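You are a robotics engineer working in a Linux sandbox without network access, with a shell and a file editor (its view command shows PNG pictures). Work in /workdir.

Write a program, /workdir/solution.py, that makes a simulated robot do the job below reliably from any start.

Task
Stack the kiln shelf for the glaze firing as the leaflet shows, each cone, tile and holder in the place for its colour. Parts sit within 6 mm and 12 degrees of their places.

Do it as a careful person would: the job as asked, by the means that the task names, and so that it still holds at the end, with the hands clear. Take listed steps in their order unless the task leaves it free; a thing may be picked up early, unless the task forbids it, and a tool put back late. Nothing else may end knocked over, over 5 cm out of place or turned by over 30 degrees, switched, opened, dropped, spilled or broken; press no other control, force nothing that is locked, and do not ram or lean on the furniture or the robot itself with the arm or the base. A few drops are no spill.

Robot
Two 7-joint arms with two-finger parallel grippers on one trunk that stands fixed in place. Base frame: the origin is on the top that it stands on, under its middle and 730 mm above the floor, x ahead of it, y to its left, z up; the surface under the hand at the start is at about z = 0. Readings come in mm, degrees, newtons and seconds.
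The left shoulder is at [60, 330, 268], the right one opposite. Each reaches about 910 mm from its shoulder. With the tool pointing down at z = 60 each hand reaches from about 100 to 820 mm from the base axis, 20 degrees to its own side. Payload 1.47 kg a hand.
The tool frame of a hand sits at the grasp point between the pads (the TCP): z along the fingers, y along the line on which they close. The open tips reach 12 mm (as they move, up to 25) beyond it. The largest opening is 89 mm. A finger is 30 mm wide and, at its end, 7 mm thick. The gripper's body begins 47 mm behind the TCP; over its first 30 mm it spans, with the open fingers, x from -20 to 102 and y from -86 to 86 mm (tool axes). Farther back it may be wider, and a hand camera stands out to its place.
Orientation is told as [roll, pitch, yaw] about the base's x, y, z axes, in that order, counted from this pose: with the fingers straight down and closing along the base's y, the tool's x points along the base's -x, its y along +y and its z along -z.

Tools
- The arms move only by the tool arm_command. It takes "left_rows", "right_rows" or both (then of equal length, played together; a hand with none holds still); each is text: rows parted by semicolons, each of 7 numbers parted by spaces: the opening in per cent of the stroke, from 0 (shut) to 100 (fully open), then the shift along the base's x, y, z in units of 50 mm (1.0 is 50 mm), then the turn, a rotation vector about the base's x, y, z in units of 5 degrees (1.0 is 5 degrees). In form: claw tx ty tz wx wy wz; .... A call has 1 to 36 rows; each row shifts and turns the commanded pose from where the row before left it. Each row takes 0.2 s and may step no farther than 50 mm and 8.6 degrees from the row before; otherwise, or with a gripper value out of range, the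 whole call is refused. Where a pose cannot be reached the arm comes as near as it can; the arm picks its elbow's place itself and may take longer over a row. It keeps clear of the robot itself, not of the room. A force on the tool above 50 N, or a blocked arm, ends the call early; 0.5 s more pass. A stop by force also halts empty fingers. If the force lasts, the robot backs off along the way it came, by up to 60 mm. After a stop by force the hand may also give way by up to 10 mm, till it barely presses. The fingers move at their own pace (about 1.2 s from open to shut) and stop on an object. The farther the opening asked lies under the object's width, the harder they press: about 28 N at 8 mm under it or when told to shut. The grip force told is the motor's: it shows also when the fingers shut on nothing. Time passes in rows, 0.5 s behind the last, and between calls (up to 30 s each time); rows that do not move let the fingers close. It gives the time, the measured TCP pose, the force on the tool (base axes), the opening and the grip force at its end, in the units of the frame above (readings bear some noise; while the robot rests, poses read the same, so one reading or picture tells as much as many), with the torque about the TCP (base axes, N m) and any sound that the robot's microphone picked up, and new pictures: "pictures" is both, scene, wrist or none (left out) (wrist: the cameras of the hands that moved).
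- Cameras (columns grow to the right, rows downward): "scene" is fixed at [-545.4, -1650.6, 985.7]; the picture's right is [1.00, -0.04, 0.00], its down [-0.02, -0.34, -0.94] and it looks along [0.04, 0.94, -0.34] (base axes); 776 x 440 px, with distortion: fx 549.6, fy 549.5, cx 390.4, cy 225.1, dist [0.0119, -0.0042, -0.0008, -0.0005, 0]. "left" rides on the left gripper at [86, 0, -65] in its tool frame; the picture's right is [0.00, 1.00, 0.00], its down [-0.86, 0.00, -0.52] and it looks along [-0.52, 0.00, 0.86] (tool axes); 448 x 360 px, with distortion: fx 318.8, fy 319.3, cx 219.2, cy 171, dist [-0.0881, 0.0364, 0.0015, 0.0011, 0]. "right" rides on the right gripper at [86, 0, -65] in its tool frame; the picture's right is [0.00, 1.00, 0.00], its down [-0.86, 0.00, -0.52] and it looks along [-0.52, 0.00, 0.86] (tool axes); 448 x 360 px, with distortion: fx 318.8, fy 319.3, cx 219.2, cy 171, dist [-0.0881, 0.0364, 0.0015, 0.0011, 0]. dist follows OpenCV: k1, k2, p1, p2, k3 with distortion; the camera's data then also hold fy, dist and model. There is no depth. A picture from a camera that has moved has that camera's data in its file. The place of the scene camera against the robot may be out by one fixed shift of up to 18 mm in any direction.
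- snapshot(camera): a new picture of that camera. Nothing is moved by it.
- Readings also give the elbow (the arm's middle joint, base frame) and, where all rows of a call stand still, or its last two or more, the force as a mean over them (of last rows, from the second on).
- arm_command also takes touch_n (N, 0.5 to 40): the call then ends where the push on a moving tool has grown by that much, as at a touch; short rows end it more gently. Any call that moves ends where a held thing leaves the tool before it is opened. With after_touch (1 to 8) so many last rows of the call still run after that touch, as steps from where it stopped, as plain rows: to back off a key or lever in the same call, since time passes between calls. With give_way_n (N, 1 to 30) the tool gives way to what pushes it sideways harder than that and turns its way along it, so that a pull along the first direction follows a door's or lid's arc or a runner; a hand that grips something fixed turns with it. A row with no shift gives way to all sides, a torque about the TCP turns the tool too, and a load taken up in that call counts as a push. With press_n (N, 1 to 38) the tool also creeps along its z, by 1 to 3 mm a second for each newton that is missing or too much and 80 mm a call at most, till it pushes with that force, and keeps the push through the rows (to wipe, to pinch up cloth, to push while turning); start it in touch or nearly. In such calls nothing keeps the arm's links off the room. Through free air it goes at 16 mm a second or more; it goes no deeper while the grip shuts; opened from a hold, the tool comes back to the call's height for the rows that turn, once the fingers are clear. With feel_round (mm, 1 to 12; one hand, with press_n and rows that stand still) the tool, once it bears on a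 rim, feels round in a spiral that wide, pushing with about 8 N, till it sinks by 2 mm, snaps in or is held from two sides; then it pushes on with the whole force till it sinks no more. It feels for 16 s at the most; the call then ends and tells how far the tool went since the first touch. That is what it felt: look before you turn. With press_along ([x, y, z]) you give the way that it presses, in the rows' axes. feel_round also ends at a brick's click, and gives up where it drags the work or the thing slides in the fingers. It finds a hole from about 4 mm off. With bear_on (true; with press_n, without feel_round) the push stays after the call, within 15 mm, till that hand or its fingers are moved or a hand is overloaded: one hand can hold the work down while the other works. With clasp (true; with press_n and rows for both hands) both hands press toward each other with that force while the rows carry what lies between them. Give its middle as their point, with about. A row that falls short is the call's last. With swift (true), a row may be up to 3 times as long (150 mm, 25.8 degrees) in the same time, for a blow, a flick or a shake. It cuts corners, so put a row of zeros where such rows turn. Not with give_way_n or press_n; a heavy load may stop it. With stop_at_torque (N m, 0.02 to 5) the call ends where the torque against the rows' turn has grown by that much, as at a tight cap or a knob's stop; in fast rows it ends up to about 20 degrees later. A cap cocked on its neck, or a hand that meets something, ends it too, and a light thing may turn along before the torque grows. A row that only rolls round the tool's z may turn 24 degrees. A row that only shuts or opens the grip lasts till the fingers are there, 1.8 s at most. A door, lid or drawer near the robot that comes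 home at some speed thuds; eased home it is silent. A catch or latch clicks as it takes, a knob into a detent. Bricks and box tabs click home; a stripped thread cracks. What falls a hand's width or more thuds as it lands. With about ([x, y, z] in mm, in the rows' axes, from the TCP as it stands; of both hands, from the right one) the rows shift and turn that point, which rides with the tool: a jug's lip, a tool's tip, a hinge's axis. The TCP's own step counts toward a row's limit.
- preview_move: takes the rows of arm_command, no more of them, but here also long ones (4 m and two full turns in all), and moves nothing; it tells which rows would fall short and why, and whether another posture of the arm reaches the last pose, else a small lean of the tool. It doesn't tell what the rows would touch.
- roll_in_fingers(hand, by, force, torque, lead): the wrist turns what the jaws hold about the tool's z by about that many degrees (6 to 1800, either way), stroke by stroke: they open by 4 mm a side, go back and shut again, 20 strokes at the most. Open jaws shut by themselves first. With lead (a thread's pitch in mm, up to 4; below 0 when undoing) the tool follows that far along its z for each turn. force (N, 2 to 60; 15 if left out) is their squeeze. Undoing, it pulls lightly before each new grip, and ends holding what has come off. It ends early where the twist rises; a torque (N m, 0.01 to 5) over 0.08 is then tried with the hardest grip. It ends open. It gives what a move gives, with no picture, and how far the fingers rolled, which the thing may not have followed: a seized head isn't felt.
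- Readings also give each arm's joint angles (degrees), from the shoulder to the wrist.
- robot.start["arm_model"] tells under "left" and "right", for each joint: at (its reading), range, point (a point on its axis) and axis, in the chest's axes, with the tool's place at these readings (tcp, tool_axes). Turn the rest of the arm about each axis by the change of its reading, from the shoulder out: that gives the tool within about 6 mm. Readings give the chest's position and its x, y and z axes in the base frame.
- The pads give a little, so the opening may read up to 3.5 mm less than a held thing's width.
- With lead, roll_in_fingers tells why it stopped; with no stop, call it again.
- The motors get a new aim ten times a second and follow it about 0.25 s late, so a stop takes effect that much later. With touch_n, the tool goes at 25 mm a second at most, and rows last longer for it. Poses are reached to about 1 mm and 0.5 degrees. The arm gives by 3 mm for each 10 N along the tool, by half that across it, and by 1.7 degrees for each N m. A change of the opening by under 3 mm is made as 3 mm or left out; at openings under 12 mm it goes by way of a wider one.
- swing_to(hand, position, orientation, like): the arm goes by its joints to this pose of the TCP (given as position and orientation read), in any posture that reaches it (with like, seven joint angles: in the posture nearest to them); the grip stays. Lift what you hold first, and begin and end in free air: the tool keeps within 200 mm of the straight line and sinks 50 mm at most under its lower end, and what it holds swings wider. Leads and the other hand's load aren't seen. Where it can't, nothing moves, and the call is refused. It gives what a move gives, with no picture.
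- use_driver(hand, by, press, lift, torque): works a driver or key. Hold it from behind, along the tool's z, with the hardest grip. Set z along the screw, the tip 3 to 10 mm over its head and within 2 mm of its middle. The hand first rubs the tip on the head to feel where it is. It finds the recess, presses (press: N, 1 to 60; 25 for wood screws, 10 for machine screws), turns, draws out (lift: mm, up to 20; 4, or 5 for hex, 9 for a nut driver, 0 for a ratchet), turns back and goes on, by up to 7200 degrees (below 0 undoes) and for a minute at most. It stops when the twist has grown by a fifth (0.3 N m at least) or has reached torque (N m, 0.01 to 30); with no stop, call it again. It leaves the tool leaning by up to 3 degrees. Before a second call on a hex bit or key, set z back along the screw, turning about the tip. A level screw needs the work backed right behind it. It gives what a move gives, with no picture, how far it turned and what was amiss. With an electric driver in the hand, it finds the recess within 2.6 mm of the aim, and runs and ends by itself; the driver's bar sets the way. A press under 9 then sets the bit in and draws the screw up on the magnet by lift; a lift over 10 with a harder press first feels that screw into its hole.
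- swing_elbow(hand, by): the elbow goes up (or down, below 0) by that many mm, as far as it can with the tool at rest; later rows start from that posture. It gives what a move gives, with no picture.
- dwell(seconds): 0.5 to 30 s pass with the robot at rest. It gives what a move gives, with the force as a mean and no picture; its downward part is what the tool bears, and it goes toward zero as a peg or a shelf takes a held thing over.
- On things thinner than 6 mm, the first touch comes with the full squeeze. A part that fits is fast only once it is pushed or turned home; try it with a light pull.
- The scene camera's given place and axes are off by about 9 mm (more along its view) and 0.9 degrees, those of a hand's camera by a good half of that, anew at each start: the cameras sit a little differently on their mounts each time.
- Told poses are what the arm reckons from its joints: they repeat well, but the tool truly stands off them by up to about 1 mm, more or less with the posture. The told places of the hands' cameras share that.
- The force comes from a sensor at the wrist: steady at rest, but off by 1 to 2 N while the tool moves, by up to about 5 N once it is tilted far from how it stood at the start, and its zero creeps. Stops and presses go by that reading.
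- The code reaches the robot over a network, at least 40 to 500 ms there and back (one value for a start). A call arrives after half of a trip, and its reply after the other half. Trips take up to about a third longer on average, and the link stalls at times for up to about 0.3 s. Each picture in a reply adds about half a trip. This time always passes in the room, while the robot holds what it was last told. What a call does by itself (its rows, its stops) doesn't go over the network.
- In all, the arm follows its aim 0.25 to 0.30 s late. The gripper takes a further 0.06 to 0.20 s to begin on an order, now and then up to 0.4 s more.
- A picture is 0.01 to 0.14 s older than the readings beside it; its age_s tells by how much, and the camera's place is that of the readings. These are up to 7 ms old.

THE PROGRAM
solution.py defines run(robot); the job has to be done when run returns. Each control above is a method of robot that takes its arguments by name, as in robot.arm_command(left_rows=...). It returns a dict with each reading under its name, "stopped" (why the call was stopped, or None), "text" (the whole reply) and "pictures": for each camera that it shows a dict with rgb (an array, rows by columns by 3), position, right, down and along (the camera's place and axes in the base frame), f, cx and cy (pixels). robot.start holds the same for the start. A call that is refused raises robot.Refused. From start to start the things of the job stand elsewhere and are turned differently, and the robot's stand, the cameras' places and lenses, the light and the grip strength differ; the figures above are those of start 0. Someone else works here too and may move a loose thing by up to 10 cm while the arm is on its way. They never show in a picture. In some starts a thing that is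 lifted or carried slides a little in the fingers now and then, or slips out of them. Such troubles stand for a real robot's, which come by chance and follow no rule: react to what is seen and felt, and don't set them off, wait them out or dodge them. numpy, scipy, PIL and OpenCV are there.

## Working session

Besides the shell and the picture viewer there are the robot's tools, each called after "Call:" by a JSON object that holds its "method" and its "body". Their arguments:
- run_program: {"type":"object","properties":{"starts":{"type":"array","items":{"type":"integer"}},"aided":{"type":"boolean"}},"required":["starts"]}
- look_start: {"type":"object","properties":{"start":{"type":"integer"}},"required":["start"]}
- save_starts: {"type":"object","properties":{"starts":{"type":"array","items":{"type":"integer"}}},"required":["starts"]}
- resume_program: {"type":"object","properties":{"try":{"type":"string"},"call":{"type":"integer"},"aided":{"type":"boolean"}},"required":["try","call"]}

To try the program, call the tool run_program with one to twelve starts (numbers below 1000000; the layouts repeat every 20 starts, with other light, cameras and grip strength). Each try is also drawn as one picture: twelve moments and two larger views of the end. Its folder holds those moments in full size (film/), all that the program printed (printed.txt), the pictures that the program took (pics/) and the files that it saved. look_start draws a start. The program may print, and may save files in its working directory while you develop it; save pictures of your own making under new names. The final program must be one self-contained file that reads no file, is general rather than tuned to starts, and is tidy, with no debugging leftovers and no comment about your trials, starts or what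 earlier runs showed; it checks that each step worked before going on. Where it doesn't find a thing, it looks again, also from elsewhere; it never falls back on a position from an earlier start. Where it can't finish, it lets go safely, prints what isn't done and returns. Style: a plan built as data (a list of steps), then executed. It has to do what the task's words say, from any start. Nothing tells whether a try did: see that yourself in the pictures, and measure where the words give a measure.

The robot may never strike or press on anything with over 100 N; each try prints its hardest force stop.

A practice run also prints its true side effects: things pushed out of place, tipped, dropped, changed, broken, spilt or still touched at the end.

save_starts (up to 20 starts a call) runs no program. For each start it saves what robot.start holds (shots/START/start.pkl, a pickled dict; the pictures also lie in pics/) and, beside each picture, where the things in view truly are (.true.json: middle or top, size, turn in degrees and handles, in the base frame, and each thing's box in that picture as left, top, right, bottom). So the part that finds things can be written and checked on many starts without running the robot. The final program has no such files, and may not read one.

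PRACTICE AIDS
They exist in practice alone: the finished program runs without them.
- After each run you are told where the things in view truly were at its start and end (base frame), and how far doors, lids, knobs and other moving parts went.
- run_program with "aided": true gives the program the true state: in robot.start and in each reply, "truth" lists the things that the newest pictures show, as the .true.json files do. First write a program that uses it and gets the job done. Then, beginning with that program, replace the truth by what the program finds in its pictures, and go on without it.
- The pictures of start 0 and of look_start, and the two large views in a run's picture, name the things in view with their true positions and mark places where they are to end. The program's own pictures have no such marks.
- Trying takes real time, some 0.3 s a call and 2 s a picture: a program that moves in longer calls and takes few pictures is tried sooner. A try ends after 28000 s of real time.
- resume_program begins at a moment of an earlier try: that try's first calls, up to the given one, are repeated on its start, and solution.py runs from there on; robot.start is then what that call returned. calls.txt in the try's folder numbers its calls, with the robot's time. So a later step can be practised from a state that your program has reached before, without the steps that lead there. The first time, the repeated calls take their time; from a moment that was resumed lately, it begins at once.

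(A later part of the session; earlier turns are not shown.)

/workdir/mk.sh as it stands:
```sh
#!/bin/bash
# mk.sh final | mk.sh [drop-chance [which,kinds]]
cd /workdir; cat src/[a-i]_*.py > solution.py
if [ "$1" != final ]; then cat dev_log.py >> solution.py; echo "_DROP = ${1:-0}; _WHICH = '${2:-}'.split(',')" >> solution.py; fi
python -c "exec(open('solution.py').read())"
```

```bash
cd /workdir && cat src/f_*.py src/g_*.py
```

```text
# ---------------------------------------------------------------- what stands where

RUNNER_TOP = 22.0


@dataclass(eq=False)
class Thing:
    kind: Kind
    pose: np.ndarray = None     # None while it is in a hand, or not found
    halo: float = 2.0           # the room that a hand leaves it
    last: np.ndarray = None     # where it was when it went missing

    @property
    def shape(self):
        return self.kind.shape

    @property
    def middle(self):
        return apply(self.pose, self.kind.middle)


@dataclass(eq=False)
class Place:
    """Where a part is to be put, in the axes of the thing that carries it."""
    base: Thing
    offset: np.ndarray
    sunk: float = 0.0           # how deep it goes into a socket or slot

    @property
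    def pose(self):
        return self.base.pose @ self.offset

    def spins(self, kind):
        """The place in each turn in which a symmetric part fits it."""
        return [Place(self.base, self.offset @ upright(0, 0, 0, yaw), self.sunk) for yaw in np.arange(0, 360, kind.period)]


class Relief:
    """How high some things stand over the table, on a grid of a millimetre."""
    CORNER, SIZE = np.array([-150, -750]), np.array([1000, 1500])

    def __init__(self, things):
        self.top = np.zeros(self.SIZE, np.float32)
        for thing in things:
            for solid in thing.shape.solids:
                self.add(solid, shifted(thing.pose, np.r_[-self.CORNER, 0]), thing.halo)

    def add(self, solid, frame, halo):
        corners, normals = apply(frame, solid.corners), solid.normals @ frame[:3, :3].T
        offsets = solid.offsets - normals @ frame[:3, 3] - halo * np.linalg.norm(normals[:, :2], axis=1)
        low, high = (np.clip(end, 0, self.SIZE).astype(int)
                     for end in (corners[:, :2].min(axis=0) - halo, corners[:, :2].max(axis=0) + halo + 2))
        window = np.s_[low[0]:high[0], low[1]:high[1]]
        cells, sides, up = np.dstack(np.mgrid[window]), ConvexHull(corners[:, :2]).equations, normals[:, 2] > 0.05
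        inside = np.all(cells @ sides[:, :2].T + sides[:, 2] <= halo, axis=2)
        heights = (-(cells @ normals[up, :2].T + offsets[up]) / normals[up, 2]).min(axis=2).clip(None, corners[:, 2].max())
        self.top[window] = np.maximum(self.top[window], inside * heights)

    def widen(self, by, least=0.0):
        self.top = np.maximum(cv2.dilate(self.top, np.ones((2 * by + 1,) * 2)), least)
        return self

    def under(self, points):
        cells = np.clip(np.rint(points[..., :2] - self.CORNER).astype(int), 0, self.SIZE - 1)
        return self.top[cells[..., 0], cells[..., 1]]

    def room(self, points):
        """How far the points, or each row of them, could sink; below 0 where they are too low."""
        return (points[..., 2] - self.under(points)).min(axis=-1)

    def passing(self, way, cloud, gap):
        """The poses of a way, so high that a body passes with a gap. Between its ends the way does not dip."""
        need = ndimage.maximum_filter1d([at[2, 3] + max(0.0, gap - self.room(apply(at, cloud))) for at in way], 3)
        heights = np.minimum(np.maximum.accumulate(need), np.maximum.accumulate(need[::-1])[::-1])
        return [raised(at, height - at[2, 3]) for at, height in zip(way, heights)]


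def fixture(name, frame, halo, *solids):
    shape = Shape(1.0)
    shape.solids.extend(solids)
    return Thing(Kind(name, shape, ""), frame, halo)


class World:
    def __init__(self, shelf, shoulders):
        self.shelf = Thing(SHELF, shelf, 1.0)
        self.parts = [Thing(kind) for kind in (*HOLDERS.values(), SETTER, BAT, PROP, PROP, *TILES.values(), *CONES.values())]
        ring = 62 * np.array([(np.cos(angle), np.sin(angle)) for angle in np.arange(12) * np.pi / 6])
        column = Solid(np.vstack([at_height(ring, 0), at_height(ring, 330)]))
        leaflet = Solid([(x, y, z) for x, z in ((178, -12), (372, 253), (372, -12)) for y in (20, 485)])
        self.fixtures = [self.shelf,
                         fixture("board", shelf, 1.0, block((-160, 160), (-320, 320), (-BOARD_TOP, 0))),
                         fixture("leaflet", shelf, 10.0, leaflet),
                         *(fixture("column", pose((x, y, 0)), 5.0, column) for x, y, _ in shoulders)]

    def add_racks(self):
        """The racks stay where the tiles first stood, and the runners where the bat first lay."""
        for part in self.standing():
            if part.kind in TILES.values():
                self.fixtures.append(fixture("rack", part.pose, 1.0, block((-25, 25), (-10, 10), (0, part.kind.sunk))))
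            if part.kind is BAT and part.pose[2, 3] > BOARD_TOP + 5:
                self.fixtures.append(fixture("runners", part.pose, 1.0,
                                             *(block((-33, 33), (y - 10, y + 10), (-10, 0)) for y in (-55, 55))))

    def all(self, kind):
        return [part for part in self.parts if part.kind is kind]

    def standing(self, *but):
        return [part for part in self.parts if part.pose is not None and part not in but]

    def relief(self, *but):
        return Relief(self.fixtures + self.standing(*but))

    def in_the_way(self, kind, at, *but):
        """The parts that lie on a part of this kind, or in its place; the highest first."""
        cloud = apply(at, kind.shape.cloud)
        found = [part for part in self.standing(*but)
                 if Relief([Thing(part.kind, part.pose, -2.0)]).room(cloud) < -4 - kind.sunk * (part.kind is SETTER)]
        return sorted(found, key=lambda part: -part.middle[2])

    def levels(self, part, floor):
        """The heights at which a part may lie within a grid, the likeliest first."""
        heights, cells = np.unique(self.relief(part).under(floor.xy).round(), return_counts=True)
        wide = [heights[k] for k in np.argsort(-cells) if cells[k] * floor.step ** 2 > 2500 and heights[k] < 100]
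        return list(dict.fromkeys([RUNNER_TOP] * (part.kind is BAT) + [BOARD_TOP] + wide))

    def search(self, part, views, floor, rests, spread):
        """The pose in which the views show a part within a grid; None if they do not show it."""
        kind, others, relief = part.kind, self.standing(part), self.relief(part)

        def possible(at):
            return (-30 < relief.room(apply(at, kind.shape.cloud)) < 6 + (RUNNER_TOP - BOARD_TOP) * (kind is BAT)
                    and all(np.linalg.norm(apply(at, kind.middle) - other.middle) > 12 for other in others))

        results = []
        for level, rest in itertools.product(self.levels(part, floor), rests):
            results += [(score, at) for score, at in locate(kind, raised(rest, level), views, floor, spread, others) if possible(at)]
            if any(score > SURE for score, _ in results):
                break
        score, at = max(results, key=lambda result: result[0], default=(0, None))
        if score < LIKELY:
            return None
        views = nearest_views(views, apply(at, kind.middle), others)
        return self.settled(part, self.likeliest(part, at, views, spread), views)

    def likeliest(self, part, at, views, spread):
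        """Of the poses that look alike, that which the views show best and which is nearest to the last known."""
        kind, others = part.kind, self.standing(part)
        last = pose(at[:3, 3], self.shelf.pose[:3, :3]) if part.last is None else part.last
        poses = [at] + [fit(kind, at @ move, views, spread, (3, 2), others) for move in kind.alike if tilt_of(at @ move) < 135]
        return max(poses, key=lambda at: agreement(kind, at, views, others) - angle_between(at, last) / 1000
                   - np.linalg.norm((at - last)[:2, 3]) / 1500)

    def settled(self, part, at, views):
        """A pose that is nearly flat on what lies under it is made so, if the views agree."""
        kind, others, flat = part.kind, self.standing(part), part.kind.levelled(at)
        floors = np.unique(self.relief(part).under(apply(flat, kind.shape.cloud)))
        gaps = np.r_[floors, floors[floors > BOARD_TOP + 1] - kind.sunk if tilt_of(flat) < 1 else ()] - kind.span(flat)[0]
        gap = gaps[np.abs(gaps).argmin()]
        flat = fit(kind, raised(flat, gap), views, LEVEL, (4, 3, 2), others)
        near = abs(gap) < 4 and angle_between(at, flat) < 9
        return flat if near and agreement(kind, flat, views, others) > agreement(kind, at, views, others) - 0.12 else at

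    def free_places(self, part, rotations):
        """Places on the board, with room round them, where a part can be put for a while in one of these turns."""
        relief, floor = self.relief(part), Floor(self.shelf.middle - (170, 330, 0), self.shelf.middle + (170, 330, 0), 4.0)
        heights = relief.under(floor.xy)
        support = ndimage.distance_transform_edt(np.abs(heights - BOARD_TOP) < 1, floor.step)
        room = ndimage.distance_transform_edt(heights < BOARD_TOP + 15, floor.step)
        score = (support > 20) * (200 + support.clip(0, 45) + room.clip(0, 90) - 0.25 * (300 - floor.xy[..., 0]).clip(0)
                                  - 0.1 * np.linalg.norm(floor.xy - part.middle[:2], axis=2))
        relief.widen(6)
        for rotation, cell in itertools.product(rotations, floor.peaks(score, 4, 80)):
            at = pose(np.r_[floor.xy[cell], 0], rotation) @ pose(-part.kind.middle)
            at = raised(at, BOARD_TOP - part.kind.span(at)[0])
            under = relief.under(apply(at, part.shape.cloud))
            if under.max() < BOARD_TOP + 1 and np.mean(under > BOARD_TOP - 1) > 0.8:
                yield Place(self.shelf, inverse(self.shelf.pose) @ at)


# ---------------------------------------------------------------- choosing a grip

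PLAYS = (10.0, 7.0, 4.0)        # gaps between the pads and a part, before it is taken and after it is let go
LEAST_ROOM, GOOD_ROOM = 1.0, 2.5


@dataclass(eq=False)
class Stance:
    """One turn of the tool on a hold, and the spots at which the TCP can then be; all in the part's axes."""
    hold: Hold
    axes: np.ndarray
    spots: np.ndarray
    pinches: np.ndarray         # for each spot, the middle of what the pads cover
    costs: np.ndarray

    def tips(self):
        """For each spot, points round the finger tips, both shut and a little open."""
        width = self.hold.width
        rim = [(x, side * y, tip_reach(opening)) for x in (-PAD_WIDE / 2, 0, PAD_WIDE / 2) for side in (-1, 1)
               for opening, y in ((width, width / 2), (width, width / 2 + 7), (width + 2 * PLAYS[-1], width / 2 + PLAYS[-1] + 7))]
        return self.spots[:, None] + np.array(rim) @ self.axes.T


@functools.lru_cache(maxsize=None)
def stances(shape, holds):
    """All ways in which the shut jaws can sit on a part. Those that cover much of it, near its middle, cost least."""
    found = []
    for hold, lean in itertools.product(holds, range(0, 360, 15)):
        along = turn(hold.across, lean) @ -Z
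        axes = np.column_stack([np.cross(hold.across, along), hold.across, along])
        middle = np.add(hold.low, hold.high) / 2
        face = np.array(list(itertools.product(*(np.arange(low + 0.5, high) if high > low else [low]
                                                 for low, high in zip(hold.low, hold.high)))))
        x, _, z = ((face - middle) @ axes).T
        deepest = min(z.max() + 10, ((shape.corners - middle) @ along).min() - PALM - 3 + tip_reach(hold.width))
        aside, depth = np.array(list(itertools.product(range(-16, 17, 4), np.arange(z.min() + 1, deepest)))).reshape(-1, 2).T
        covered = (np.abs(x - aside[:, None]) < PAD_WIDE / 2) & (np.abs(z - depth[:, None] + PAD_LONG / 2) < PAD_LONG / 2)
        keep = covered.sum(axis=1) >= hold.least_area
        covered, aside, depth = covered[keep], aside[keep], depth[keep]
        area = covered.sum(axis=1)
        pinches = covered @ face / area[:, None]
        spots = middle + np.outer(aside, axes[:, 0]) + np.outer(depth - tip_reach(hold.width), along)
        costs = (hold.cost + 300 / area + np.abs(aside) / 20 + (depth - z.max()).clip(0) / 10
                 + np.linalg.norm((pinches - middle)[:, :2], axis=1) / 3)
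        order = np.argsort(costs)
        found += [Stance(hold, axes * (side, side, 1), spots[order], pinches[order], costs[order]) for side in (1, -1)]
    return found


@dataclass(eq=False)
class Grip:
    """A way to take a part and bring it to a place."""
    arm: Arm
    part: Thing
    place: Place
    hold: Hold
    frame: np.ndarray           # the tool in the part's axes
    pinch: np.ndarray
    taking: float               # the opening before it is taken
    leaving: float              # the opening after it is let go
    cost: float


def way_up(tool):
    """The direction nearest to straight up that runs along the pads."""
    return unit(Z - tool[2, 1] * tool[:3, 1])


def widest_opening(relief, tool, width):
    """The widest opening with which the hand has room at a pose; None if there is none."""
    openings = (min(STROKE, width + 2 * play) for play in PLAYS)
    return next((opening for opening in openings if relief.room(apply(tool, hand_cloud(opening))) >= LEAST_ROOM), None)


def clear_spot(relief, stance, ends, index):
    """The first of these spots at which the whole hand has room at both ends."""
    width = stance.hold.width
    cloud = np.vstack([hand_cloud(width), hand_cloud(width + 2 * PLAYS[-1])])
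    while len(index):
        first, cloud_in_part = index[0], apply(pose(stance.spots[index[0]], stance.axes), cloud)
        lacks = [LEAST_ROOM - relief.room(apply(end, cloud_in_part)) for end in ends]
        if max(lacks) <= 0:
            return first
        for end, lack in zip(ends, lacks):
            index = index[(stance.spots[index] - stance.spots[first]) @ end[2, :3] >= lack]
    return None


def grips(relief, arms, part, place, shunned=()):
    """The grips that are clear of other things both where the part is and at the place; the best first."""
    options = []
    for stance, spun in itertools.product(stances(part.shape, part.kind.holds), place.spins(part.kind)):
        ends = part.pose, spun.pose
        downs = [-end[2, :3] @ stance.axes for end in ends]
        if any(down[2] < -0.05 or abs(down[1]) > 0.55 for down in downs):
            continue
        room = np.min([relief.room(apply(end, stance.tips)) for end in ends], axis=0)
        costs = stance.costs + (GOOD_ROOM - room).clip(0)
        index = np.flatnonzero(room >= LEAST_ROOM)
        index = index[np.argsort(costs[index], kind="stable")]
        for arm in arms if len(index) else ():
            tools = [end @ pose(stance.spots[index[0]], stance.axes) for end in ends]
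            cost = costs[index[0]] + sum(arm.strain(tool) for tool in tools)
            cost += 12 * sum(other is arm and distance(tool, tools[0]) < 25 and angle_between(tool, tools[0]) < 25
                             for other, tool in shunned)
            if cost < HOPELESS:
                options.append((cost, arm, stance, spun, index))
    for cost, arm, stance, spun, index in sorted(options, key=lambda option: option[0]):
        spot = clear_spot(relief, stance, (part.pose, spun.pose), index)
        if spot is not None:
            frame = pose(stance.spots[spot], stance.axes)
            openings = [widest_opening(relief, end @ frame, stance.hold.width) for end in (part.pose, spun.pose)]
            yield Grip(arm, part, spun, stance.hold, frame, stance.pinches[spot], *openings, cost)


# ---------------------------------------------------------------- getting about and looking

LOOSE = (20, 20, 20, 2, 2, 20)
NUDGED = (1.5, 1.5, 0.01, 0.01, 0.01, 2)
SHELF_LOOKS = ((20, 15, 280), (90, 5, 270), (160, 20, 270), (225, 0, 270))      # yaw to the hand's side, pitch, distance
SIDE_LOOKS = ((0, 240, 180, 15, 370), (0, 240, 90, 25, 370), (30, 250, 50, 5, 350))     # x and y from the shelf first


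class Lookout:
    """Moves the empty hands, and keeps track of what stands where by their cameras."""

    def __init__(self, robot):
        self.arms = [Arm(robot, name) for name in SIDES]
        self.world = None
        self.rounds = itertools.count()

    def way(self, arm, goal):
        """Poses for an empty hand, over all that is known and over any part that is not found yet."""
        relief, cloud = self.world.relief() if self.world else Relief(()), hand_cloud(STROKE)
        goal = raised(goal, max(0.0, 8 - relief.room(apply(goal, cloud))))
        return relief.widen(25, 85).passing([arm.aim] + arm.route([goal], 36, 8), cloud[::3], 20) + [goal]

    def park(self, arm):
        """Takes an arm out of the way, and undoes the twist that its elbow gathers along straight lines."""
        rest = pose((300, 450 * arm.side, 330), tool_axes(150 * arm.side))
        if distance(arm.tool, rest) > 20:
            arm.move(*self.way(arm, rest))
            if arm.tool[2, 3] > 240 and (distance(arm.tool, rest) > 20 or abs(arm.joints[2]) + abs(arm.joints[4]) > 25):
                arm.swing(rest)

    def park_all(self, but=None):
        for arm in sorted(self.arms, key=lambda arm: arm.tool[2, 3]):
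            if arm is not but:
                self.park(arm)

    def look_from(self, arm, tool):
        self.park_all(but=arm)
        arm.move(*self.way(arm, tool), opening=STROKE, picture=True)
        return arm.view()

    def views_of(self, point, away, count, pitch=8):
        """Views of a point from several sides, by whichever hand gets there; from new sides each time."""
        views, turn_by = [], wrap(17 * next(self.rounds), 60)
        for arm in sorted(self.arms, key=lambda arm: abs(np.linalg.norm((point - arm.shoulder)[:2]) - 360)):
            if len(views) < count:
                self.park_all()
            for winding in np.array((135, 50, 225, 305, 180, 95)) + turn_by:
                tool = camera_pose(point, away, arm.bearing(pose(point)) + arm.side * winding, pitch)
                if len(views) < count and arm.strain(tool) < HOPELESS and arm.can_reach(tool):
                    views.append(self.look_from(arm, tool))
        return views

    def glances(self, arm, point):
        """Two views of a point by a hand that is near it."""
        winding = np.clip(arm.winding(arm.aim), 60, 300)
        return [self.look_from(arm, camera_pose(point, 240, arm.bearing(pose(point)) + arm.side * each, 8))
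                for each in (winding, winding + np.copysign(90, 170 - winding))]

    def shelf_in(self, view, floor):
        fits = [fit(SHELF_MARKS, at, [view], LOOSE, (6, 4, 2, 2))
                for at in search_by_top(SHELF_MARKS, pose(BOARD_TOP * Z), [view], floor, 2)]
        return max((at for at in fits if agreement(SHELF_MARKS, at, [view]) > SURE),
                   key=lambda at: agreement(SHELF_MARKS, at, [view]), default=None)

    def survey(self):
        """Finds the shelf, learns how the cameras sit, and finds the parts."""
        left, right = self.arms
        for arm, y in ((left, 0), (right, 0), (left, 200), (right, -200)):
            view = self.look_from(arm, camera_pose((330, y, 24), 470, 90 * arm.side, 25))
            rough = self.shelf_in(view, Floor((100, -450), (650, 450), 3.0))
            if rough is not None:
                break
        else:
            raise Trouble("the shelf is not to be seen")
        middle, views, shelves = np.r_[rough[:2, 3], BOARD_TOP + SHELF_THICK], [], []
        for arm in self.arms:
            own = [self.look_from(arm, camera_pose(middle, away, yaw * arm.side, pitch)) for yaw, pitch, away in SHELF_LOOKS]
            sightings = [(view, self.shelf_in(view, Floor(middle - 140, middle + 140, 2.5))) for view in own]
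            sightings = [(view, at) for view, at in sightings if at is not None]
            if len(sightings) < 2:
                raise Trouble(f"the {arm.name} camera does not show the shelf's marks")
            own += [self.look_from(arm, camera_pose(middle + (x, y * arm.side, 0), away, yaw * arm.side, pitch))
                    for x, y, yaw, pitch, away in SIDE_LOOKS]
            shelves.append(calibrate(arm.camera, own, sightings))
            views += own
        x, y = np.mean([shelf[:2, 3] for shelf in shelves], axis=0)
        self.world = World(upright(x, y, BOARD_TOP, np.mean([yaw_of(shelf) for shelf in shelves])),
                           [arm.shoulder for arm in self.arms])
        for part in self.world.parts:
            spread = TIPPED if part.kind in HOLDERS.values() else LEVEL
            part.pose = self.world.search(part, views, Floor(middle - (260, 420, 0), middle + (260, 420, 0), 2.5),
                                          part.kind.rests[:1], spread)
        self.world.add_racks()

    def find(self, part):
        """Looks for a part round where it last was, and then all over the table. Gives the views."""
        part.last, part.pose, views = part.last if part.pose is None else part.pose, None, []
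        if part.last is not None:
            near = apply(part.last, part.kind.middle) * (1, 1, 0.7)
            views = self.views_of(near, 290, 4)
            part.pose = self.world.search(part, views, Floor(near - 150, near + 150, 1.5), part.kind.rests, TIPPED)
        if part.pose is None:
            middle = self.world.shelf.middle
            views += [view for y in (260, 0, -260) for view in self.views_of(middle + y * Y, 380, 3)]
            part.pose = self.world.search(part, views, Floor(middle - (300, 480, 0), middle + (300, 480, 0), 2.0),
                                          part.kind.rests, TIPPED)
        if part.pose is None:
            raise Trouble(f"the {part.kind.name} is not to be seen")
        return views

    def confirm(self, part, views, spread=LEVEL, least=LIKELY, unseen=0.0):
        """Whether the views show the part about where it is thought to be; if so, its pose is made exact."""
        others = [shifted(part.pose, turn(Z, yaw_of(part.pose)) @ (x, y, 0)) for x in (0, -6, 6) for y in (0, -6, 6)]
        score, at, _ = refit(part.kind, part.pose, views, self.world.standing(part), spread, LEVEL, others)
        if score is not None and score >= least:
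            part.pose = at
        return (unseen if score is None else score) >= least

    def follow_shelf(self, views):
        """The shelf lies loose. If it has been pushed, what stands on it is taken to have gone along."""
        shelf, before, parts = self.world.shelf, self.world.shelf.pose, self.world.standing()
        if agreement(SHELF, before, views, parts, 1.0) < FAIR:
            views = self.views_of(shelf.middle, 340, 4)
            results = locate(SHELF, pose(BOARD_TOP * Z), views, Floor(shelf.middle - 240, shelf.middle + 240, 2.5), LEVEL, parts)
            results.append((max(LIKELY, agreement(SHELF, before, views, parts)) + 0.1, before))
            _, shelf.pose = max(results, key=lambda result: result[0] - angle_between(result[1], before) / 200)
            for part in parts:
                if np.abs(apply(inverse(before), part.middle)[:2]).max() < 95:
                    part.pose = shelf.pose @ inverse(before) @ part.pose

    def review(self, views, *but):
        """Checks the things that these views show, and looks again for those that are not as thought."""
        self.follow_shelf(views)
        for part in self.world.standing(*but):
            if not self.confirm(part, views, NUDGED, DOUBTFUL, unseen=1.0):
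                self.find(part)
```

```bash
cd /workdir && cat src/h_*.py src/i_*.py
```

```text
# ---------------------------------------------------------------- taking, carrying and putting down

CARRY_GAP = 20.0                # how high a part is carried over what lies under its way
LEG = 8                         # poses of a way between two looks at the load
SQUEEZE = 8.0                   # how far under a part's width the jaws are asked to shut
PROBES = ((0, 0, 0), (0, 0, 0), (2, 2, 0), (-2, -2, 0))     # where the feeling for a socket begins, try by try


def vantage(tool, kind):
    """A pose over a grip from which the camera has the whole part in sight."""
    return shifted(tool, (50 + kind.radius) * way_up(tool) + 0.3 * kind.radius * tool[:3, 0] * (1, 1, 0))


def squared(part_in_tool, grip):
    """A part's pose in the tool's axes once the jaws have centred it and turned it square to them."""
    across = part_in_tool[:3, :3] @ grip.hold.across
    square = Rotation.align_vectors([np.sign(across[1]) * Y], [across])[0].as_matrix()
    at = turned(part_in_tool, square, grip.pinch)
    return shifted(at, -apply(at, grip.pinch)[1] * Y)


class Worker(Lookout):
    """Brings parts to places."""

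    def __init__(self, robot):
        super().__init__(robot)
        self.shunned = []       # arms and tool poses with which a try went wrong
        self.put_aside = []

    # ---- choosing what to do

    def reaches(self, grip):
        start, end, kind = grip.part.pose @ grip.frame, grip.place.pose @ grip.frame, grip.part.kind
        return grip.arm.can_reach(vantage(start, kind), start, raised(start, 40), raised(end, 60), end, raised(end, 90))

    def first_in_reach(self, options, tries):
        return next((grip for grip in itertools.islice(options, tries) if self.reaches(grip)), None)

    def stops(self, part):
        """Free places for a part, standing or at least no farther from that than it is."""
        lying = [rest for rest in part.kind.rests[1:] if tilt_of(rest) < tilt_of(part.pose) - 45]
        lying += [part.kind.levelled(part.pose)] * int(tilt_of(part.pose) > 45)
        return self.world.free_places(part, [turn(Z, yaw) @ at[:3, :3] for at in [pose()] + lying for yaw in range(0, 360, 45)])

    def grip_direct(self, part, place):
        return self.first_in_reach(grips(self.world.relief(part), self.arms, part, place, self.shunned), 20)

    def grip_by_stop(self, part, place):
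        """A grip that brings a part to a free place from which another can bring it on."""
        relief, routes = self.world.relief(part), []
        for stop in self.stops(part):
            first = list(itertools.islice(grips(relief, self.arms, part, stop, self.shunned), 2))
            second = first and list(itertools.islice(grips(relief, self.arms, Thing(part.kind, stop.pose), place), 2))
            if second:
                routes.append((first[0].cost + second[0].cost, first, second))
        for _, first, second in sorted(routes, key=lambda route: route[0])[:25]:
            grip = self.first_in_reach(first, 2)
            if grip and self.first_in_reach(second, 2):
                return grip
        return None

    def grip_aside(self, part):
        """A grip that brings a part, or first what lies on it, to a free place."""
        part = (self.world.in_the_way(part.kind, part.pose, part) or [part])[0]
        relief = self.world.relief(part)
        options = [grip for stop in self.stops(part)
                   for grip in itertools.islice(grips(relief, self.arms, part, stop, self.shunned), 2)]
        grip = self.first_in_reach(sorted(options, key=lambda grip: grip.cost + tilt_of(grip.place.pose) / 3), 25)
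        self.put_aside.append(part)
        return grip

    def choices(self, parts, place):
        """Grips that bring one of these parts to a place or make way for that, in the order to be tried."""
        world, part = self.world, parts[0]
        hindering = world.in_the_way(part.kind, part.pose, part) + world.in_the_way(part.kind, place.pose, part)
        if hindering:
            yield self.grip_aside(hindering[0])
        yield from (self.grip_direct(each, place) for each in parts)
        yield from (self.grip_by_stop(each, place) for each in parts)
        apart = {other: min(np.linalg.norm(other.middle - point) for point in (part.middle, place.pose[:3, 3])) - other.kind.radius
                 for other in world.standing()}
        near = [other for other in apart if apart[other] < 90]
        yield from map(self.grip_aside, sorted(near, key=lambda other: apart[other] + 60 * self.put_aside.count(other)))

    def advance(self, parts, place):
        """Makes one move toward having one of these parts at a place."""
        self.park_all()
        grip = next(filter(None, self.choices(parts, place)), None)
        if grip is None:
            raise Trouble(f"there is no way to bring the {parts[0].kind.name} to its place")
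        arm, part = grip.arm, grip.part
        self.shunned.append((arm, part.pose @ grip.frame))
        self.reach_for(grip)
        self.take(grip)
        self.carry(arm, grip.place)
        self.put(arm, grip.place)
        self.shunned.pop()
        views = self.glances(arm, part.middle)
        if not self.confirm(part, views):
            self.find(part)
        self.review(views, part)

    # ---- taking

    def reach_for(self, grip):
        """Brings the open jaws round the part, and checks on the way that it still is where it was."""
        arm, part, planned = grip.arm, grip.part, grip.part.pose
        view = self.look_from(arm, vantage(planned @ grip.frame, part.kind))
        if not self.confirm(part, [view]):
            self.lose(part, "is not where it was")
        if distance(part.pose, planned) > 5 or angle_between(part.pose, planned) > 6:
            raise Trouble(f"the {part.kind.name} has been shifted")
        low, high = part.kind.span(part.pose)
        thin, tool = high - low < 8, part.pose @ grip.frame
        arm.move(opening=grip.taking)
        arm.go(shifted(tool, (high - low + 12) * way_up(tool)))
        arm.move(raised(tool, 3 * thin), step=5, touch_n=3, picture=True)
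        views, others, kind = [arm.view()], self.world.standing(part), part.kind.shaded
        at = fit(kind, part.pose, views, (1.5, 1.5, 0.5, 0.3, 0.3, 2), (4, 2, 2), others)
        if distance(arm.tool, tool) > 3 + 3 * thin or agreement(kind, at, views, others, 1.0) < DOUBTFUL or distance(at, part.pose) > 4:
            self.lose(part, "is not between the fingers")
        if thin and arm.move(raised(tool, -4), step=1, touch_n=3):
            arm.go(raised(arm.aim, 0.5 - tool[2, 2] * (tip_reach(grip.hold.width) - tip_reach(grip.taking))))

    def lose(self, part, why):
        part.last, part.pose = part.pose, None
        raise Trouble(f"the {part.kind.name} {why}")

    def take(self, grip):
        arm, part = grip.arm, grip.part
        arm.move(opening=max(0.0, grip.hold.width - SQUEEZE))
        if not arm.holds(grip.hold.width):
            arm.move(opening=grip.taking)
            self.lose(part, "is not in the jaws as it should be")
        arm.seat = arm.load_at = squared(inverse(arm.tool) @ part.pose, grip)
        arm.grip, part.pose = grip, None
        arm.go(raised(arm.aim, CARRY_GAP), step=5, picture=True)
        self.see_load(arm)

    def see_load(self, arm, height_known=False):
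        """Checks that the part is still held, and finds how it sits in the fingers. Gives whether it has slid."""
        grip, view, kind = arm.grip, arm.view(), arm.grip.part.kind
        if not arm.holds(grip.hold.width):
            raise Trouble(f"the {kind.name} has left the fingers")
        at, across, down = view.tool @ arm.seat, view.tool[:3, 1], -way_up(view.tool)
        pads = pose(apply(view.tool @ inverse(grip.frame), grip.pinch), np.column_stack([np.cross(across, down), across, down]))
        slides = (pads @ pose(rotation=turn(Y, swung)) @ pose((aside, 0, sunk)) @ inverse(pads) @ at
                  for swung in (0, -12, 12, -24, 24) for aside in (0, -6, 6) for sunk in ((0,) if height_known else range(0, 31, 5)))
        score, seen, slid = refit(kind.shaded, at, [view], self.world.standing(), (0.7, 0.5, 0.2, 0.2, 0.8, 0.2),
                                  (3, 0.5, 0.2 if height_known else 3, 0.2, 5, 0.2), slides, pads)
        if score is not None and score < DOUBTFUL:
            raise Trouble(f"the {kind.name} does not sit in the fingers as it did")
        arm.load_at = inverse(view.tool) @ (at if score is None else seen)
        if slid:
            arm.seat = arm.load_at
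        if angle_between(arm.load_at, inverse(grip.frame)) > 12:
            raise Trouble(f"the {kind.name} has swung round in the fingers")
        return slid

    # ---- carrying

    def low_way(self, arm, place, gap):
        """Tool poses that take the load to over a place. The way stays low, and goes round things where that is not far."""
        start, end, part = arm.aim, place.pose @ inverse(arm.load_at), arm.grip.part
        cloud = thinned(np.vstack([apply(arm.load_at, part.shape.cloud), hand_cloud(arm.grip.hold.width)]), 8)
        relief, direct, ways = self.world.relief().widen(12), distance(start, end), []
        bends = Floor(self.world.shelf.middle - (175, 300, 0), self.world.shelf.middle + (176, 301, 0), 50).xy.reshape(-1, 2)
        for bend in [end[:2, 3], *bends]:
            corners = np.array([start[:2, 3], bend, end[:2, 3]])
            along = np.r_[0, np.cumsum(np.linalg.norm(np.diff(corners, axis=0), axis=1) + 1e-3)]
            if along[-1] < 1.4 * direct + 30:
                line = [start] + arm.route([end], 14 * (direct + 1e-3) / along[-1], 5)
                xs, ys = (np.interp(np.linspace(0, along[-1], len(line)), along, values) for values in corners.T)
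                way = relief.passing([pose((x, y, 0), at[:3, :3]) for x, y, at in zip(xs, ys, line)], cloud, gap)
                height = np.mean([at[2, 3] for at in way]) - min(start[2, 3], end[2, 3])
                ways.append((along[-1] * height / 20 + 15 * max(arm.strain(at) for at in way[::4]), way))
        for _, way in sorted(ways, key=lambda each: each[0])[:8]:
            if arm.can_reach(*way[:-1:4], way[-1], end):
                return way + [raised(end, place.sunk + gap)]
        raise Trouble(f"the {arm.name} arm cannot carry the {part.kind.name} there")

    def carry_along(self, arm, way):
        """Follows a way leg by leg, with a look at the load after each. Gives whether it neither touched nor slid."""
        for leg in np.array_split(way, np.ceil(len(way) / LEG)):
            touched = arm.move(*leg, step=16, swivel=6, touch_n=3, picture=True)
            if touched:
                arm.go(raised(arm.aim, 8), step=4, picture=True)
            if self.see_load(arm) or touched:
                return False
        return True

    def carry(self, arm, place):
        for tries in range(5):
            if self.carry_along(arm, self.low_way(arm, place, CARRY_GAP + 5 * tries)):
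                return
        raise Trouble(f"the {arm.grip.part.kind.name} keeps catching on something")

    # ---- putting down

    def line_up(self, arm, place, probe):
        """Brings the load to just over its place by what the camera shows. Gives whether it touched on the way."""
        for tries in range(5):
            self.see_load(arm)
            if place.sunk:
                others = self.world.standing(place.base) + [Thing(arm.grip.part.kind, arm.load, 1.0)]
                place.base.pose = fit(place.base.kind, place.base.pose, [arm.view()], (2, 2, 0.1, 0.01, 0.01, 1), (5, 3, 2, 2), others)
            if self.world.relief().room(apply(place.pose @ inverse(arm.load_at), hand_cloud(arm.grip.hold.width))) < -4:
                raise Trouble(f"the {arm.grip.part.kind.name} has slid too far in the fingers")
            aim = raised(place.pose @ pose(probe), place.sunk + 4)
            if distance(arm.load, aim) < 1 + tries and angle_between(arm.load, aim) < 1.2 + tries / 2:
                return False
            if arm.move(aim @ inverse(arm.load_at), step=3, swivel=2, touch_n=3, picture=True):
                return True
        raise Trouble(f"the {arm.name} arm cannot line the {arm.grip.part.kind.name} up")

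    def put(self, arm, place):
        """Lowers the load till it touches, and lets go once it sits right. A socket is felt for round about."""
        name = arm.grip.part.kind.name
        for tries, probe in enumerate(PROBES if place.sunk else np.zeros((3, 3))):
            if not (self.line_up(arm, place, probe)
                    or arm.move(raised(arm.aim, -place.sunk - 14), step=1.2, touch_n=2.5, picture=True)):
                raise Trouble(f"the {name} found nothing to stand on")
            touched = arm.load[2, 3]
            if place.sunk and touched - place.pose[2, 3] > 3:
                arm.feel_round()
            short = arm.load[2, 3] - place.pose[2, 3]
            if place.sunk and (short < 0.5 * place.sunk or touched - arm.load[2, 3] > 0.6 * place.sunk):
                return self.let_go(arm, place.pose)
            if short > place.sunk + 1.5 or not place.sunk:
                arm.seat = arm.load_at = inverse(arm.tool) @ raised(arm.load, place.sunk - short)
                self.see_load(arm, height_known=True)
            if not place.sunk and (tries == 2 or distance(arm.load, place.pose) < 2 and angle_between(arm.load, place.pose) < 4):
                return self.let_go(arm, pose(arm.load[:3, 3], place.pose[:3, :3]))
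            arm.go(raised(arm.aim, 4), step=3, picture=True)
        raise Trouble(f"the {name} does not go into its socket")

    def let_go(self, arm, at):
        grip, arm.grip = arm.grip, None
        grip.part.pose = at
        arm.move(opening=grip.leaving)
        self.withdraw(arm)

    def withdraw(self, arm):
        """Lifts an empty hand till it can open wide."""
        need = 12 - self.world.relief().widen(4, 60).room(apply(arm.aim, np.vstack([hand_cloud(STROKE), hand_cloud(20)])))
        if need > 0:
            arm.move(shifted(arm.aim, need * way_up(arm.aim)), step=12)

    # ---- when something went wrong

    def put_away(self, arm):
        """Takes the load, well clear of things, to over a free place, if the hand reaches one."""
        grip, relief, kind = arm.grip, self.world.relief(), arm.grip.part.kind
        turns = [turn(Z, yaw) @ at[:3, :3] for yaw in (0, 45, -45, 90, -90) for at in (kind.levelled(arm.load), grip.place.pose)]
        free = (place for place in self.world.free_places(Thing(kind, arm.load), turns)
                if relief.room(apply(place.pose @ inverse(arm.load_at), hand_cloud(grip.leaving))) > -1)
        for place in itertools.islice(free, 4):
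            with contextlib.suppress(Trouble):
                if arm.pinches:
                    return arm.go(*self.low_way(arm, place, 2 * CARRY_GAP), step=16, swivel=6, touch_n=4)

    def free_hands(self):
        """Leaves both hands empty and lifted. What was in one is set down gently, and counts as missing."""
        for arm in self.arms:
            if arm.grip:
                arm.move()
                if arm.holds(arm.grip.hold.width):
                    self.put_away(arm)
                with contextlib.suppress(Trouble):
                    if arm.pinches:
                        arm.move(raised(arm.aim, -arm.grip.part.kind.span(arm.load)[0]), step=2, touch_n=2.5)
                grip, arm.grip = arm.grip, None
                grip.part.last = arm.load
                arm.move(opening=grip.leaving)
            self.withdraw(arm)

    def find_missing(self):
        for part in self.world.parts:
            if part.pose is None:
                self.review(self.find(part), part)


# ---------------------------------------------------------------- the leaflet's steps


@dataclass(eq=False)
class Step:
    """Bring a part of this kind to a spot, given in the axes of the shelf or of the setter."""
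    words: str
    kind: Kind
    base: Kind
    spot: tuple

    def place(self, world):
        if self.base is SHELF:
            return Place(world.shelf, pose(self.spot))
        return Place(world.all(self.base)[0], pose(self.spot - self.kind.sunk * Z), self.kind.sunk)

    def miss(self, world, part):
        """How far a part is from this step's place, as a share of what the task allows."""
        place = self.place(world)
        if part.kind is not self.kind or part.pose is None or place.base.pose is None:
            return np.inf
        angle = min(angle_between(part.pose, spun.pose) for spun in place.spins(self.kind))
        return max(distance(part.pose, place.pose) / 6, angle / 12, np.radians(angle) * self.kind.radius / 7)

    def done(self, world, within=0.8):
        return any(self.miss(world, part) < within for part in world.parts)


BAT_UNDERSIDE = SHELF_THICK + PROP_HEIGHT
PLAN = [
    Step("stand the right prop on its mark", PROP, SHELF, (BRIDGE_X, -PROP_Y, SHELF_THICK)),
    Step("stand the left prop on its mark", PROP, SHELF, (BRIDGE_X, PROP_Y, SHELF_THICK)),
    Step("set the blue holder between the props", HOLDERS["blue"], SHELF, (BRIDGE_X, 0, SHELF_THICK)),
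    Step("lay the bat on the props", BAT, SHELF, (BRIDGE_X, 0, BAT_UNDERSIDE)),
    Step("set the green holder on the bat", HOLDERS["green"], SHELF, (BRIDGE_X, 0, BAT_UNDERSIDE + BAT_THICK)),
    Step("put the setter on its mark", SETTER, SHELF, (SETTER_X, 0, SHELF_THICK)),
    *(Step(f"stand the {colour} cone in its socket", CONES[colour], SETTER, (0, SOCKET_Y[colour], SETTER_HEIGHT))
      for colour in ("yellow", "pink", "white")),
    *(Step(f"stand the {colour} tile in its slot", TILES[colour], SETTER, (0, SLOT_Y[colour], SETTER_HEIGHT))
      for colour in ("blue", "green")),
]
MOST_TURNS, MOST_TROUBLES_IN_A_ROW = 60, 8


def open_steps(world):
    return [step for step in PLAN if world is None or not step.done(world)]


def carry_out(worker, step):
    """Works on a step till its part sits well within what is allowed, three moves at the most."""
    world = worker.world
    for _ in range(3):
        place = step.place(world)
        spare = [part for part in world.all(step.kind) if all(other.miss(world, part) > 1 for other in PLAN if other is not step)]
        worker.advance(sorted(spare, key=lambda part: distance(part.pose, place.pose)), place)
        if step.done(world, 0.55) or any(PLAN.index(other) < PLAN.index(step) for other in open_steps(world)):
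            return


def take_turn(worker):
    """Does what is due next. Gives whether a last look round has shown the whole job done."""
    if worker.world is None:
        worker.survey()
    worker.free_hands()
    worker.find_missing()
    steps = open_steps(worker.world)
    if steps:
        carry_out(worker, steps[0])
        return False
    worker.review(worker.views_of(worker.world.shelf.middle + 40 * Z, 300, 4, pitch=-10))
    return not open_steps(worker.world)


def run(robot):
    worker, troubles = Worker(robot), 0
    for _ in range(MOST_TURNS):
        try:
            if take_turn(worker):
                break
            troubles = 0
        except (Trouble, robot.Refused) as trouble:
            print(f"Trouble: {trouble}")
            troubles += 1
            if troubles == MOST_TROUBLES_IN_A_ROW:
                break
    with contextlib.suppress(Trouble, robot.Refused):
        if worker.world:
            worker.free_hands()
        worker.park_all()
    for step in open_steps(worker.world):
        print(f"Not done: {step.words}")
    if not open_steps(worker.world):
        print("The shelf is stacked.")
```

```bash
cd /workdir && cat dev_log.py rl.py lt.py lv.py t_plan.py
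```

```text
# ================================================================ DEV ONLY
import pickle, time, traceback
np.set_printoptions(suppress=True, precision=2, linewidth=200)
_L = []; _out = []; _p = print; _W = []; _E = []; _S = []; _N = {}
def print(*a): _out.append(f"[{len(_L)}] " + " ".join(str(x) for x in a))
class _Proxy:
    def __init__(s, r):
        s.r, s.start = r, r.start; s.Refused = r.Refused
        s.rng = np.random.default_rng(int(abs(sum(r.start['left_position'])) * 10 + r.start['pictures']['left']['rgb'].sum()) % 100000); s.drop = False
    def __getattr__(s, n):
        f = getattr(s.r, n)
        def g(**k):
            fake = False
            if n == 'arm_command' and s.drop and k.get('touch_n') == 3:
                s.drop -= 1
                if not s.drop:
                    fake = True
                    key = [x for x in k if x.endswith('_rows')][0]; rows = k[key].split(';')
                    cut = int(s.rng.integers(0, max(1, len(rows) - 2))); claw = float(rows[0].split()[0])
                    rows = rows[:cut] + [f"{min(100, claw + 16)} " + r.split(' ', 1)[1] for r in rows[cut:cut + 2]] + [f"{min(100, claw + 16)} 0 0 0 0 0 0"] * 3
                    k = {key: ';'.join(rows[-36:]), 'touch_n': 3}; print('INJECTED DROP at row', cut)
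            rep = dict(f(**k))
            if fake: rep['stopped'] = 'stopped: the held thing left the tool (injected)'; _W[0].fake = True
            _L.append((n, k, rep))
            if 'sound' in rep.get('text', '').lower() or 'thud' in rep.get('text', ''): print('SOUND', [l for l in rep['text'].split('\n') if 'sound' in l.lower() or 'thud' in l])
            return rep
        return g
def _kind_of(n):
    for w, k in (('prop', PROP), ('bat', BAT), ('setter', SETTER), ('shelf', SHELF)):
        if w in n: return k
    for D, k in ((HOLDERS, 'holder'), (CONES, 'cone'), (TILES, 'tile')):
        if k in n: return ([v for c, v in D.items() if c in n] + [None])[0]
def _err(kind, at):
    T = next((r['truth'] for n, k, r in _L[::-1] if r.get('pictures') and 'truth' in r), [])
    T = [t for t in T if _kind_of(t['name']) is kind]
    if not T or at is None: return ''
    m = apply(at, kind.middle); t = min(T, key=lambda t: np.linalg.norm(m - t['centre']))
    return f"err {(m - t['centre']).round(1)} {wrap(yaw_of(at) - t['yaw'] - 90, kind.period):.1f} tilt {tilt_of(at):.0f}/{t['tilt']}"
def _wrap(cls, name, after=None, before=None):
    f = getattr(cls, name)
    def g(self, *a, **k):
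        if before: before(self, *a, **k)
        r = f(self, *a, **k)
        if after: after(self, r, *a, **k)
        return r
    setattr(cls, name, g)
def _ag(world, part, at, views):
    if at is None: return None
    r = agreement(part.kind, at, views, world.standing(part), None)
    return r if r is None else round(r, 2)
def _vid(views): return [v.call for v in views]
_wrap(Arm, 'view', lambda a, v: setattr(v, 'call', len(_L)))
def _searched(world, at, part, views, floor, rests, spread):
    print('search', part.kind.name, None if at is None else (_ag(world, part, at, nearest_views(views, apply(at, part.kind.middle), ())), apply(at, part.kind.middle).round().tolist(), round(yaw_of(at)), round(tilt_of(at))), _err(part.kind, at) if len(rests) > 1 or part.last is not None else '')
    if at is not None: _E.append((len(_L), part.kind.name, at.copy()))
    _S.append(dict(call=len(_L), part=world.parts.index(part), poses=[p.pose for p in world.parts], last=part.last, views=_vid(views), floor=(floor.xy[0, 0], floor.xy[-1, -1], floor.step), rests=len(rests), spread=spread, at=at, shelf=world.shelf.pose, racks=[(f.kind.name, f.pose) for f in world.fixtures[5:]]))
_wrap(World, 'search', _searched)
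def _confirmed(w, r, part, views, spread=LEVEL, *a, **k):
    s = _ag(w.world, part, part.pose, views)
    if part.kind is SHELF: print('  load shelf', r, s, _err(part.kind, part.pose))
    elif spread is LEVEL or not r or (s is not None and s < 0.45): print('  confirm' if spread is LEVEL else '  review', part.kind.name, r, s, _err(part.kind, part.pose))
    _E.append((len(_L), part.kind.name, part.pose.copy()))
_wrap(Lookout, 'confirm', _confirmed)
def _grip(w, g):
    a, b = g.part.pose @ g.frame, g.place.pose @ g.frame
    print('GRIP', g.part.kind.name, g.arm.name, 'w', g.hold.width, 'yaw', round(heading(a)[0]), round(heading(b)[0]), 'lean', *(round(np.copysign(180 - tilt_of(t), t[2, 0])) for t in (a, b)), 'to', g.place.pose[:3, 3].round(), 'open', g.taking, g.leaving, 'cost', round(g.cost, 1), 'cpu', round(time.process_time() - _t0))
_wrap(Worker, 'reach_for', before=_grip)
def _loaded(w, r, arm, *a, **k):
    g = arm.grip; d = arm.load_at @ g.frame; s = agreement(g.part.kind.shaded, arm.load, [arm.view()], w.world.standing())
    print('  SLID' if r else '  load', round(s, 2), 'w', arm.opening, d[:3, 3].round(1), turn_vector(d[:3, :3]).round(1)[1], _err(g.part.kind, arm.load))
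    _E.append((len(_L), g.part.kind.name, arm.load))
_wrap(Worker, 'see_load', _loaded)
_wrap(Worker, 'let_go', before=lambda w, arm, at: print('  let go', (arm.load - at)[:3, 3].round(1)))
_wrap(Arm, 'feel_round', lambda a, r: print('  feel', [l for l in a.reply['text'].split('\n') if 'first touch' in l], a.reply['stopped']))
def _carry(w, arm, place):
    name = arm.grip.part.kind.name; _N[name] = _N.get(name, 0) + 1
    if _N[name] == 1 and arm.robot.rng.random() < _DROP and any(x in name for x in _WHICH): arm.robot.drop = int(arm.robot.rng.integers(1, 3))
_wrap(Worker, 'carry', before=_carry)
_wrap(Worker, 'carry_along', lambda w, r, *a: r or print('  carry interrupted'))
_wrap(Lookout, 'follow_shelf', lambda w, r, views: print('  load shelf', round(agreement(SHELF, w.world.shelf.pose, views, w.world.standing(), 1.0), 2), _err(SHELF, w.world.shelf.pose)))
_wrap(Worker, '__init__', lambda w, r, *a: _W.append(w))
_run = run
def run(robot):
    global _t0
    _t0 = time.process_time()
    try: _run(_Proxy(robot))
    except Exception: print(traceback.format_exc())
    print('cpu', round(time.process_time() - _t0), 'calls', len(_L), 'troubles', sum('Trouble:' in l for l in _out))
    open('dev.txt', 'w').write("\n".join(_out) + "\n")
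    pickle.dump((dict(robot.start), _L), open('log.pkl', 'wb'))
    pickle.dump(({a.name: (a.camera.mount, a.camera.cast) for a in _W[0].arms}, _E), open('est.pkl', 'wb'))
    pickle.dump(_S, open('search.pkl', 'wb'))
    _p("\n".join(_out[-2:])[-120:])
import glob,pickle,time,sys
import numpy as np
np.set_printoptions(suppress=True,precision=2,linewidth=200)
exec(''.join(open(f).read() for f in sorted(glob.glob('/workdir/src/[a-i]_*.py'))))
from PIL import Image
KINDS={k.name:k for k in [SHELF,PROP,BAT,SETTER,*HOLDERS.values(),*CONES.values(),*TILES.values()]}
def kind_of(n):
    for w, k in (('prop', PROP), ('bat', BAT), ('setter', SETTER), ('shelf', SHELF)):
        if w in n: return k
    for D, k in ((HOLDERS, 'holder'), (CONES, 'cone'), (TILES, 'tile')):
        if k in n: return ([v for c, v in D.items() if c in n] + [None])[0]
def true_pose(t):
    k=kind_of(t['name']); return upright(*t['centre'],t['yaw']+90)@pose(-k.middle)
class Run:
    def __init__(s,R):
        s.start,s.L=pickle.load(open(f'/workdir/runs/{R}/log.pkl','rb'))
        c,s.E=pickle.load(open(f'/workdir/runs/{R}/est.pkl','rb'))
        s.cams={h:Camera(*v) for h,v in c.items()}
    def view(s,i):
        while not s.L[i-1][2].get('pictures'): i-=1
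        r=s.L[i-1][2]; h=list(r['pictures'])[0]; ro,p,y=r[h+'_orientation']
        v=View(r['pictures'][h],s.cams[h],pose(r[h+'_position'],tool_axes(y,p,ro)),r[h+'_gripper_width']); v.truth=r.get('truth',[]); v.i=i
        return v
    def est(s,i): return [(KINDS[n],p) for j,n,p in s.E if j==i]
def true(v,kind): return [true_pose(t) for t in v.truth if kind_of(t['name']) is kind]
def draw(view,items,k=2,blockers=()):
    im=cv2.resize(view.rgb.astype('u1'),None,fx=k,fy=k,interpolation=cv2.INTER_CUBIC)
    for kind,at in items:
        t=trace(view,kind,at,2,blockers)
        if t is None: continue
        for p,f,o in zip(t.pixels,t.found,t.offsets):
            cv2.circle(im,tuple(int(round(v)) for v in (p+.5)*k-.5),1,(0,255,0) if f and abs(o)<kind.slack*t.zoom else (255,0,0),-1)
    cv2.putText(im,str(view.i),(3,14),0,0.5,(255,0,255),1)
    return im
def montage(ims,cols,out='pics/a.png'):
    ims=list(ims)
    while len(ims)%cols: ims.append(ims[0]*0)
    Image.fromarray(np.vstack([np.hstack(ims[i:i+cols]) for i in range(0,len(ims),cols)])).save(out)
if __name__=='__main__':
    R=Run(sys.argv[1])
    montage([draw(R.view(int(i)),R.est(int(i)),float(sys.argv[3])) for i in sys.argv[4:]],int(sys.argv[2]))
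import sys,pickle,numpy as np
st,L=pickle.load(open(f'runs/{sys.argv[1]}/log.pkl','rb'))
w=sys.argv[4] if len(sys.argv)>4 else None
for i in range(int(sys.argv[2]),min(len(L),int(sys.argv[3]))+1):
    n,k,r=L[i-1]
    if n!='arm_command': print(i,n,r['text'][:200]); continue
    h='left' if 'left_rows' in k else 'right'
    rows=k[h+'_rows'].split(';')
    print(i,h,r['time_s'],len(rows),'claw',rows[0].split()[0][:5],r[h+'_position'],r[h+'_orientation'],'F',r[h+'_contact_force'],'T',r[h+'_torque'],'w',r[h+'_gripper_width'],r[h+'_grasp_force'],(r['stopped'] or '')[:70],[ (t['centre'],t['yaw'],t['tilt']) for t in r.get('truth',[]) if w and w in t['name'] and r.get('pictures')])
import sys,pickle,numpy as np,cv2
from PIL import Image
# lv.py run cols scale calls...   (call numbers as in dev.txt)
R,cols,sc=sys.argv[1],int(sys.argv[2]),float(sys.argv[3])
st,L=pickle.load(open(f'runs/{R}/log.pkl','rb'))
ims=[]
for a in sys.argv[4:]:
    i=int(a)
    while not L[i-1][2].get('pictures'): i-=1
    for h,p in L[i-1][2]['pictures'].items():
        im=cv2.resize(np.ascontiguousarray(p['rgb']),None,fx=sc,fy=sc,interpolation=cv2.INTER_CUBIC)
        cv2.putText(im,f'{i} {h}',(3,14),0,0.5,(255,0,255),1);ims.append(im)
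while len(ims)%cols: ims.append(ims[0]*0)
Image.fromarray(np.vstack([np.hstack(ims[i:i+cols]) for i in range(0,len(ims),cols)])).save('pics/a.png')
from rl import *
class Fake:
    Refused=KeyError
    def __init__(s,start): s.start=start; s.n=0
    def preview_move(s,**k): s.n+=1; return {'text':''}
def make(R):
    st,L=pickle.load(open(f'runs/{R}/log.pkl','rb'))
    w=Worker(Fake(st)); T={}
    for n,k,r in L[:17]:
        for t in r.get('truth',[]): T[(t['name'],tuple(t['centre']))]=t
    T=list(T.values())
    sh=[true_pose(t) for t in T if kind_of(t['name']) is SHELF][0]
    w.world=World(sh,[a.shoulder for a in w.arms])
    for p in w.world.parts:
        t=[t for t in T if kind_of(t['name']) is p.kind][0]; T.remove(t); p.pose=true_pose(t)
    w.world.add_racks(); return w
def show(g,t):
    if g is None: print('  none',round(time.time()-t,1)); return
    a, b = g.part.pose @ g.frame, g.place.pose @ g.frame
    tip=apply(g.frame,[0,0,tip_reach(g.hold.width)])
    print(f'{g.part.kind.name:13}', g.arm.name, 'w', g.hold.width, 'yaw', round(heading(a)[0]), round(heading(b)[0]), 'lean', *(round(np.copysign(180 - tilt_of(t), t[2, 0])) for t in (a, b)),'tip',tip.round(1), 'to', g.place.pose[:3, 3].round(),round(tilt_of(g.place.pose)), 'open', g.taking, g.leaving, 'cost', round(g.cost, 1), 's',round(time.time()-t,1))
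def do(w,step,way=False):
    for _ in range(4):
        if step.done(w.world): return
        t=time.time(); place=step.place(w.world)
        spare=[p for p in w.world.all(step.kind) if all(o.miss(w.world,p)>1 for o in PLAN if o is not step)]
        g=next(filter(None,w.choices(sorted(spare,key=lambda p:distance(p.pose,place.pose)),place)),None); show(g,t)
        if g is None: spare[0].pose=place.pose; return
        if way:
            t=time.time(); g.arm.aim=g.part.pose@g.frame; g.arm.reply=dict(g.arm.reply); g.arm.reply[g.arm.name+'_joint angles']=[0]*6+[g.arm.winding(g.arm.aim)-180]
            W=w.low_way(g.arm,g.part,g.hold,inverse(g.frame),g.place)
            print('      ',len(W),[(a@inverse(g.frame))[:3,3].round().astype(int).tolist() for a in W[::max(1,len(W)//6)]],round(time.time()-t,1))
        g.part.pose=g.place.pose
if __name__=='__main__':
    w=make(sys.argv[1])
    for step in PLAN: do(w,step,len(sys.argv)>2)
```

```bash
cd /workdir && ./mk.sh 0 && tail -2 solution.py
```

```text
    _p("\n".join(_out[-2:])[-120:])
_DROP = 0; _WHICH = ''.split(',')
```

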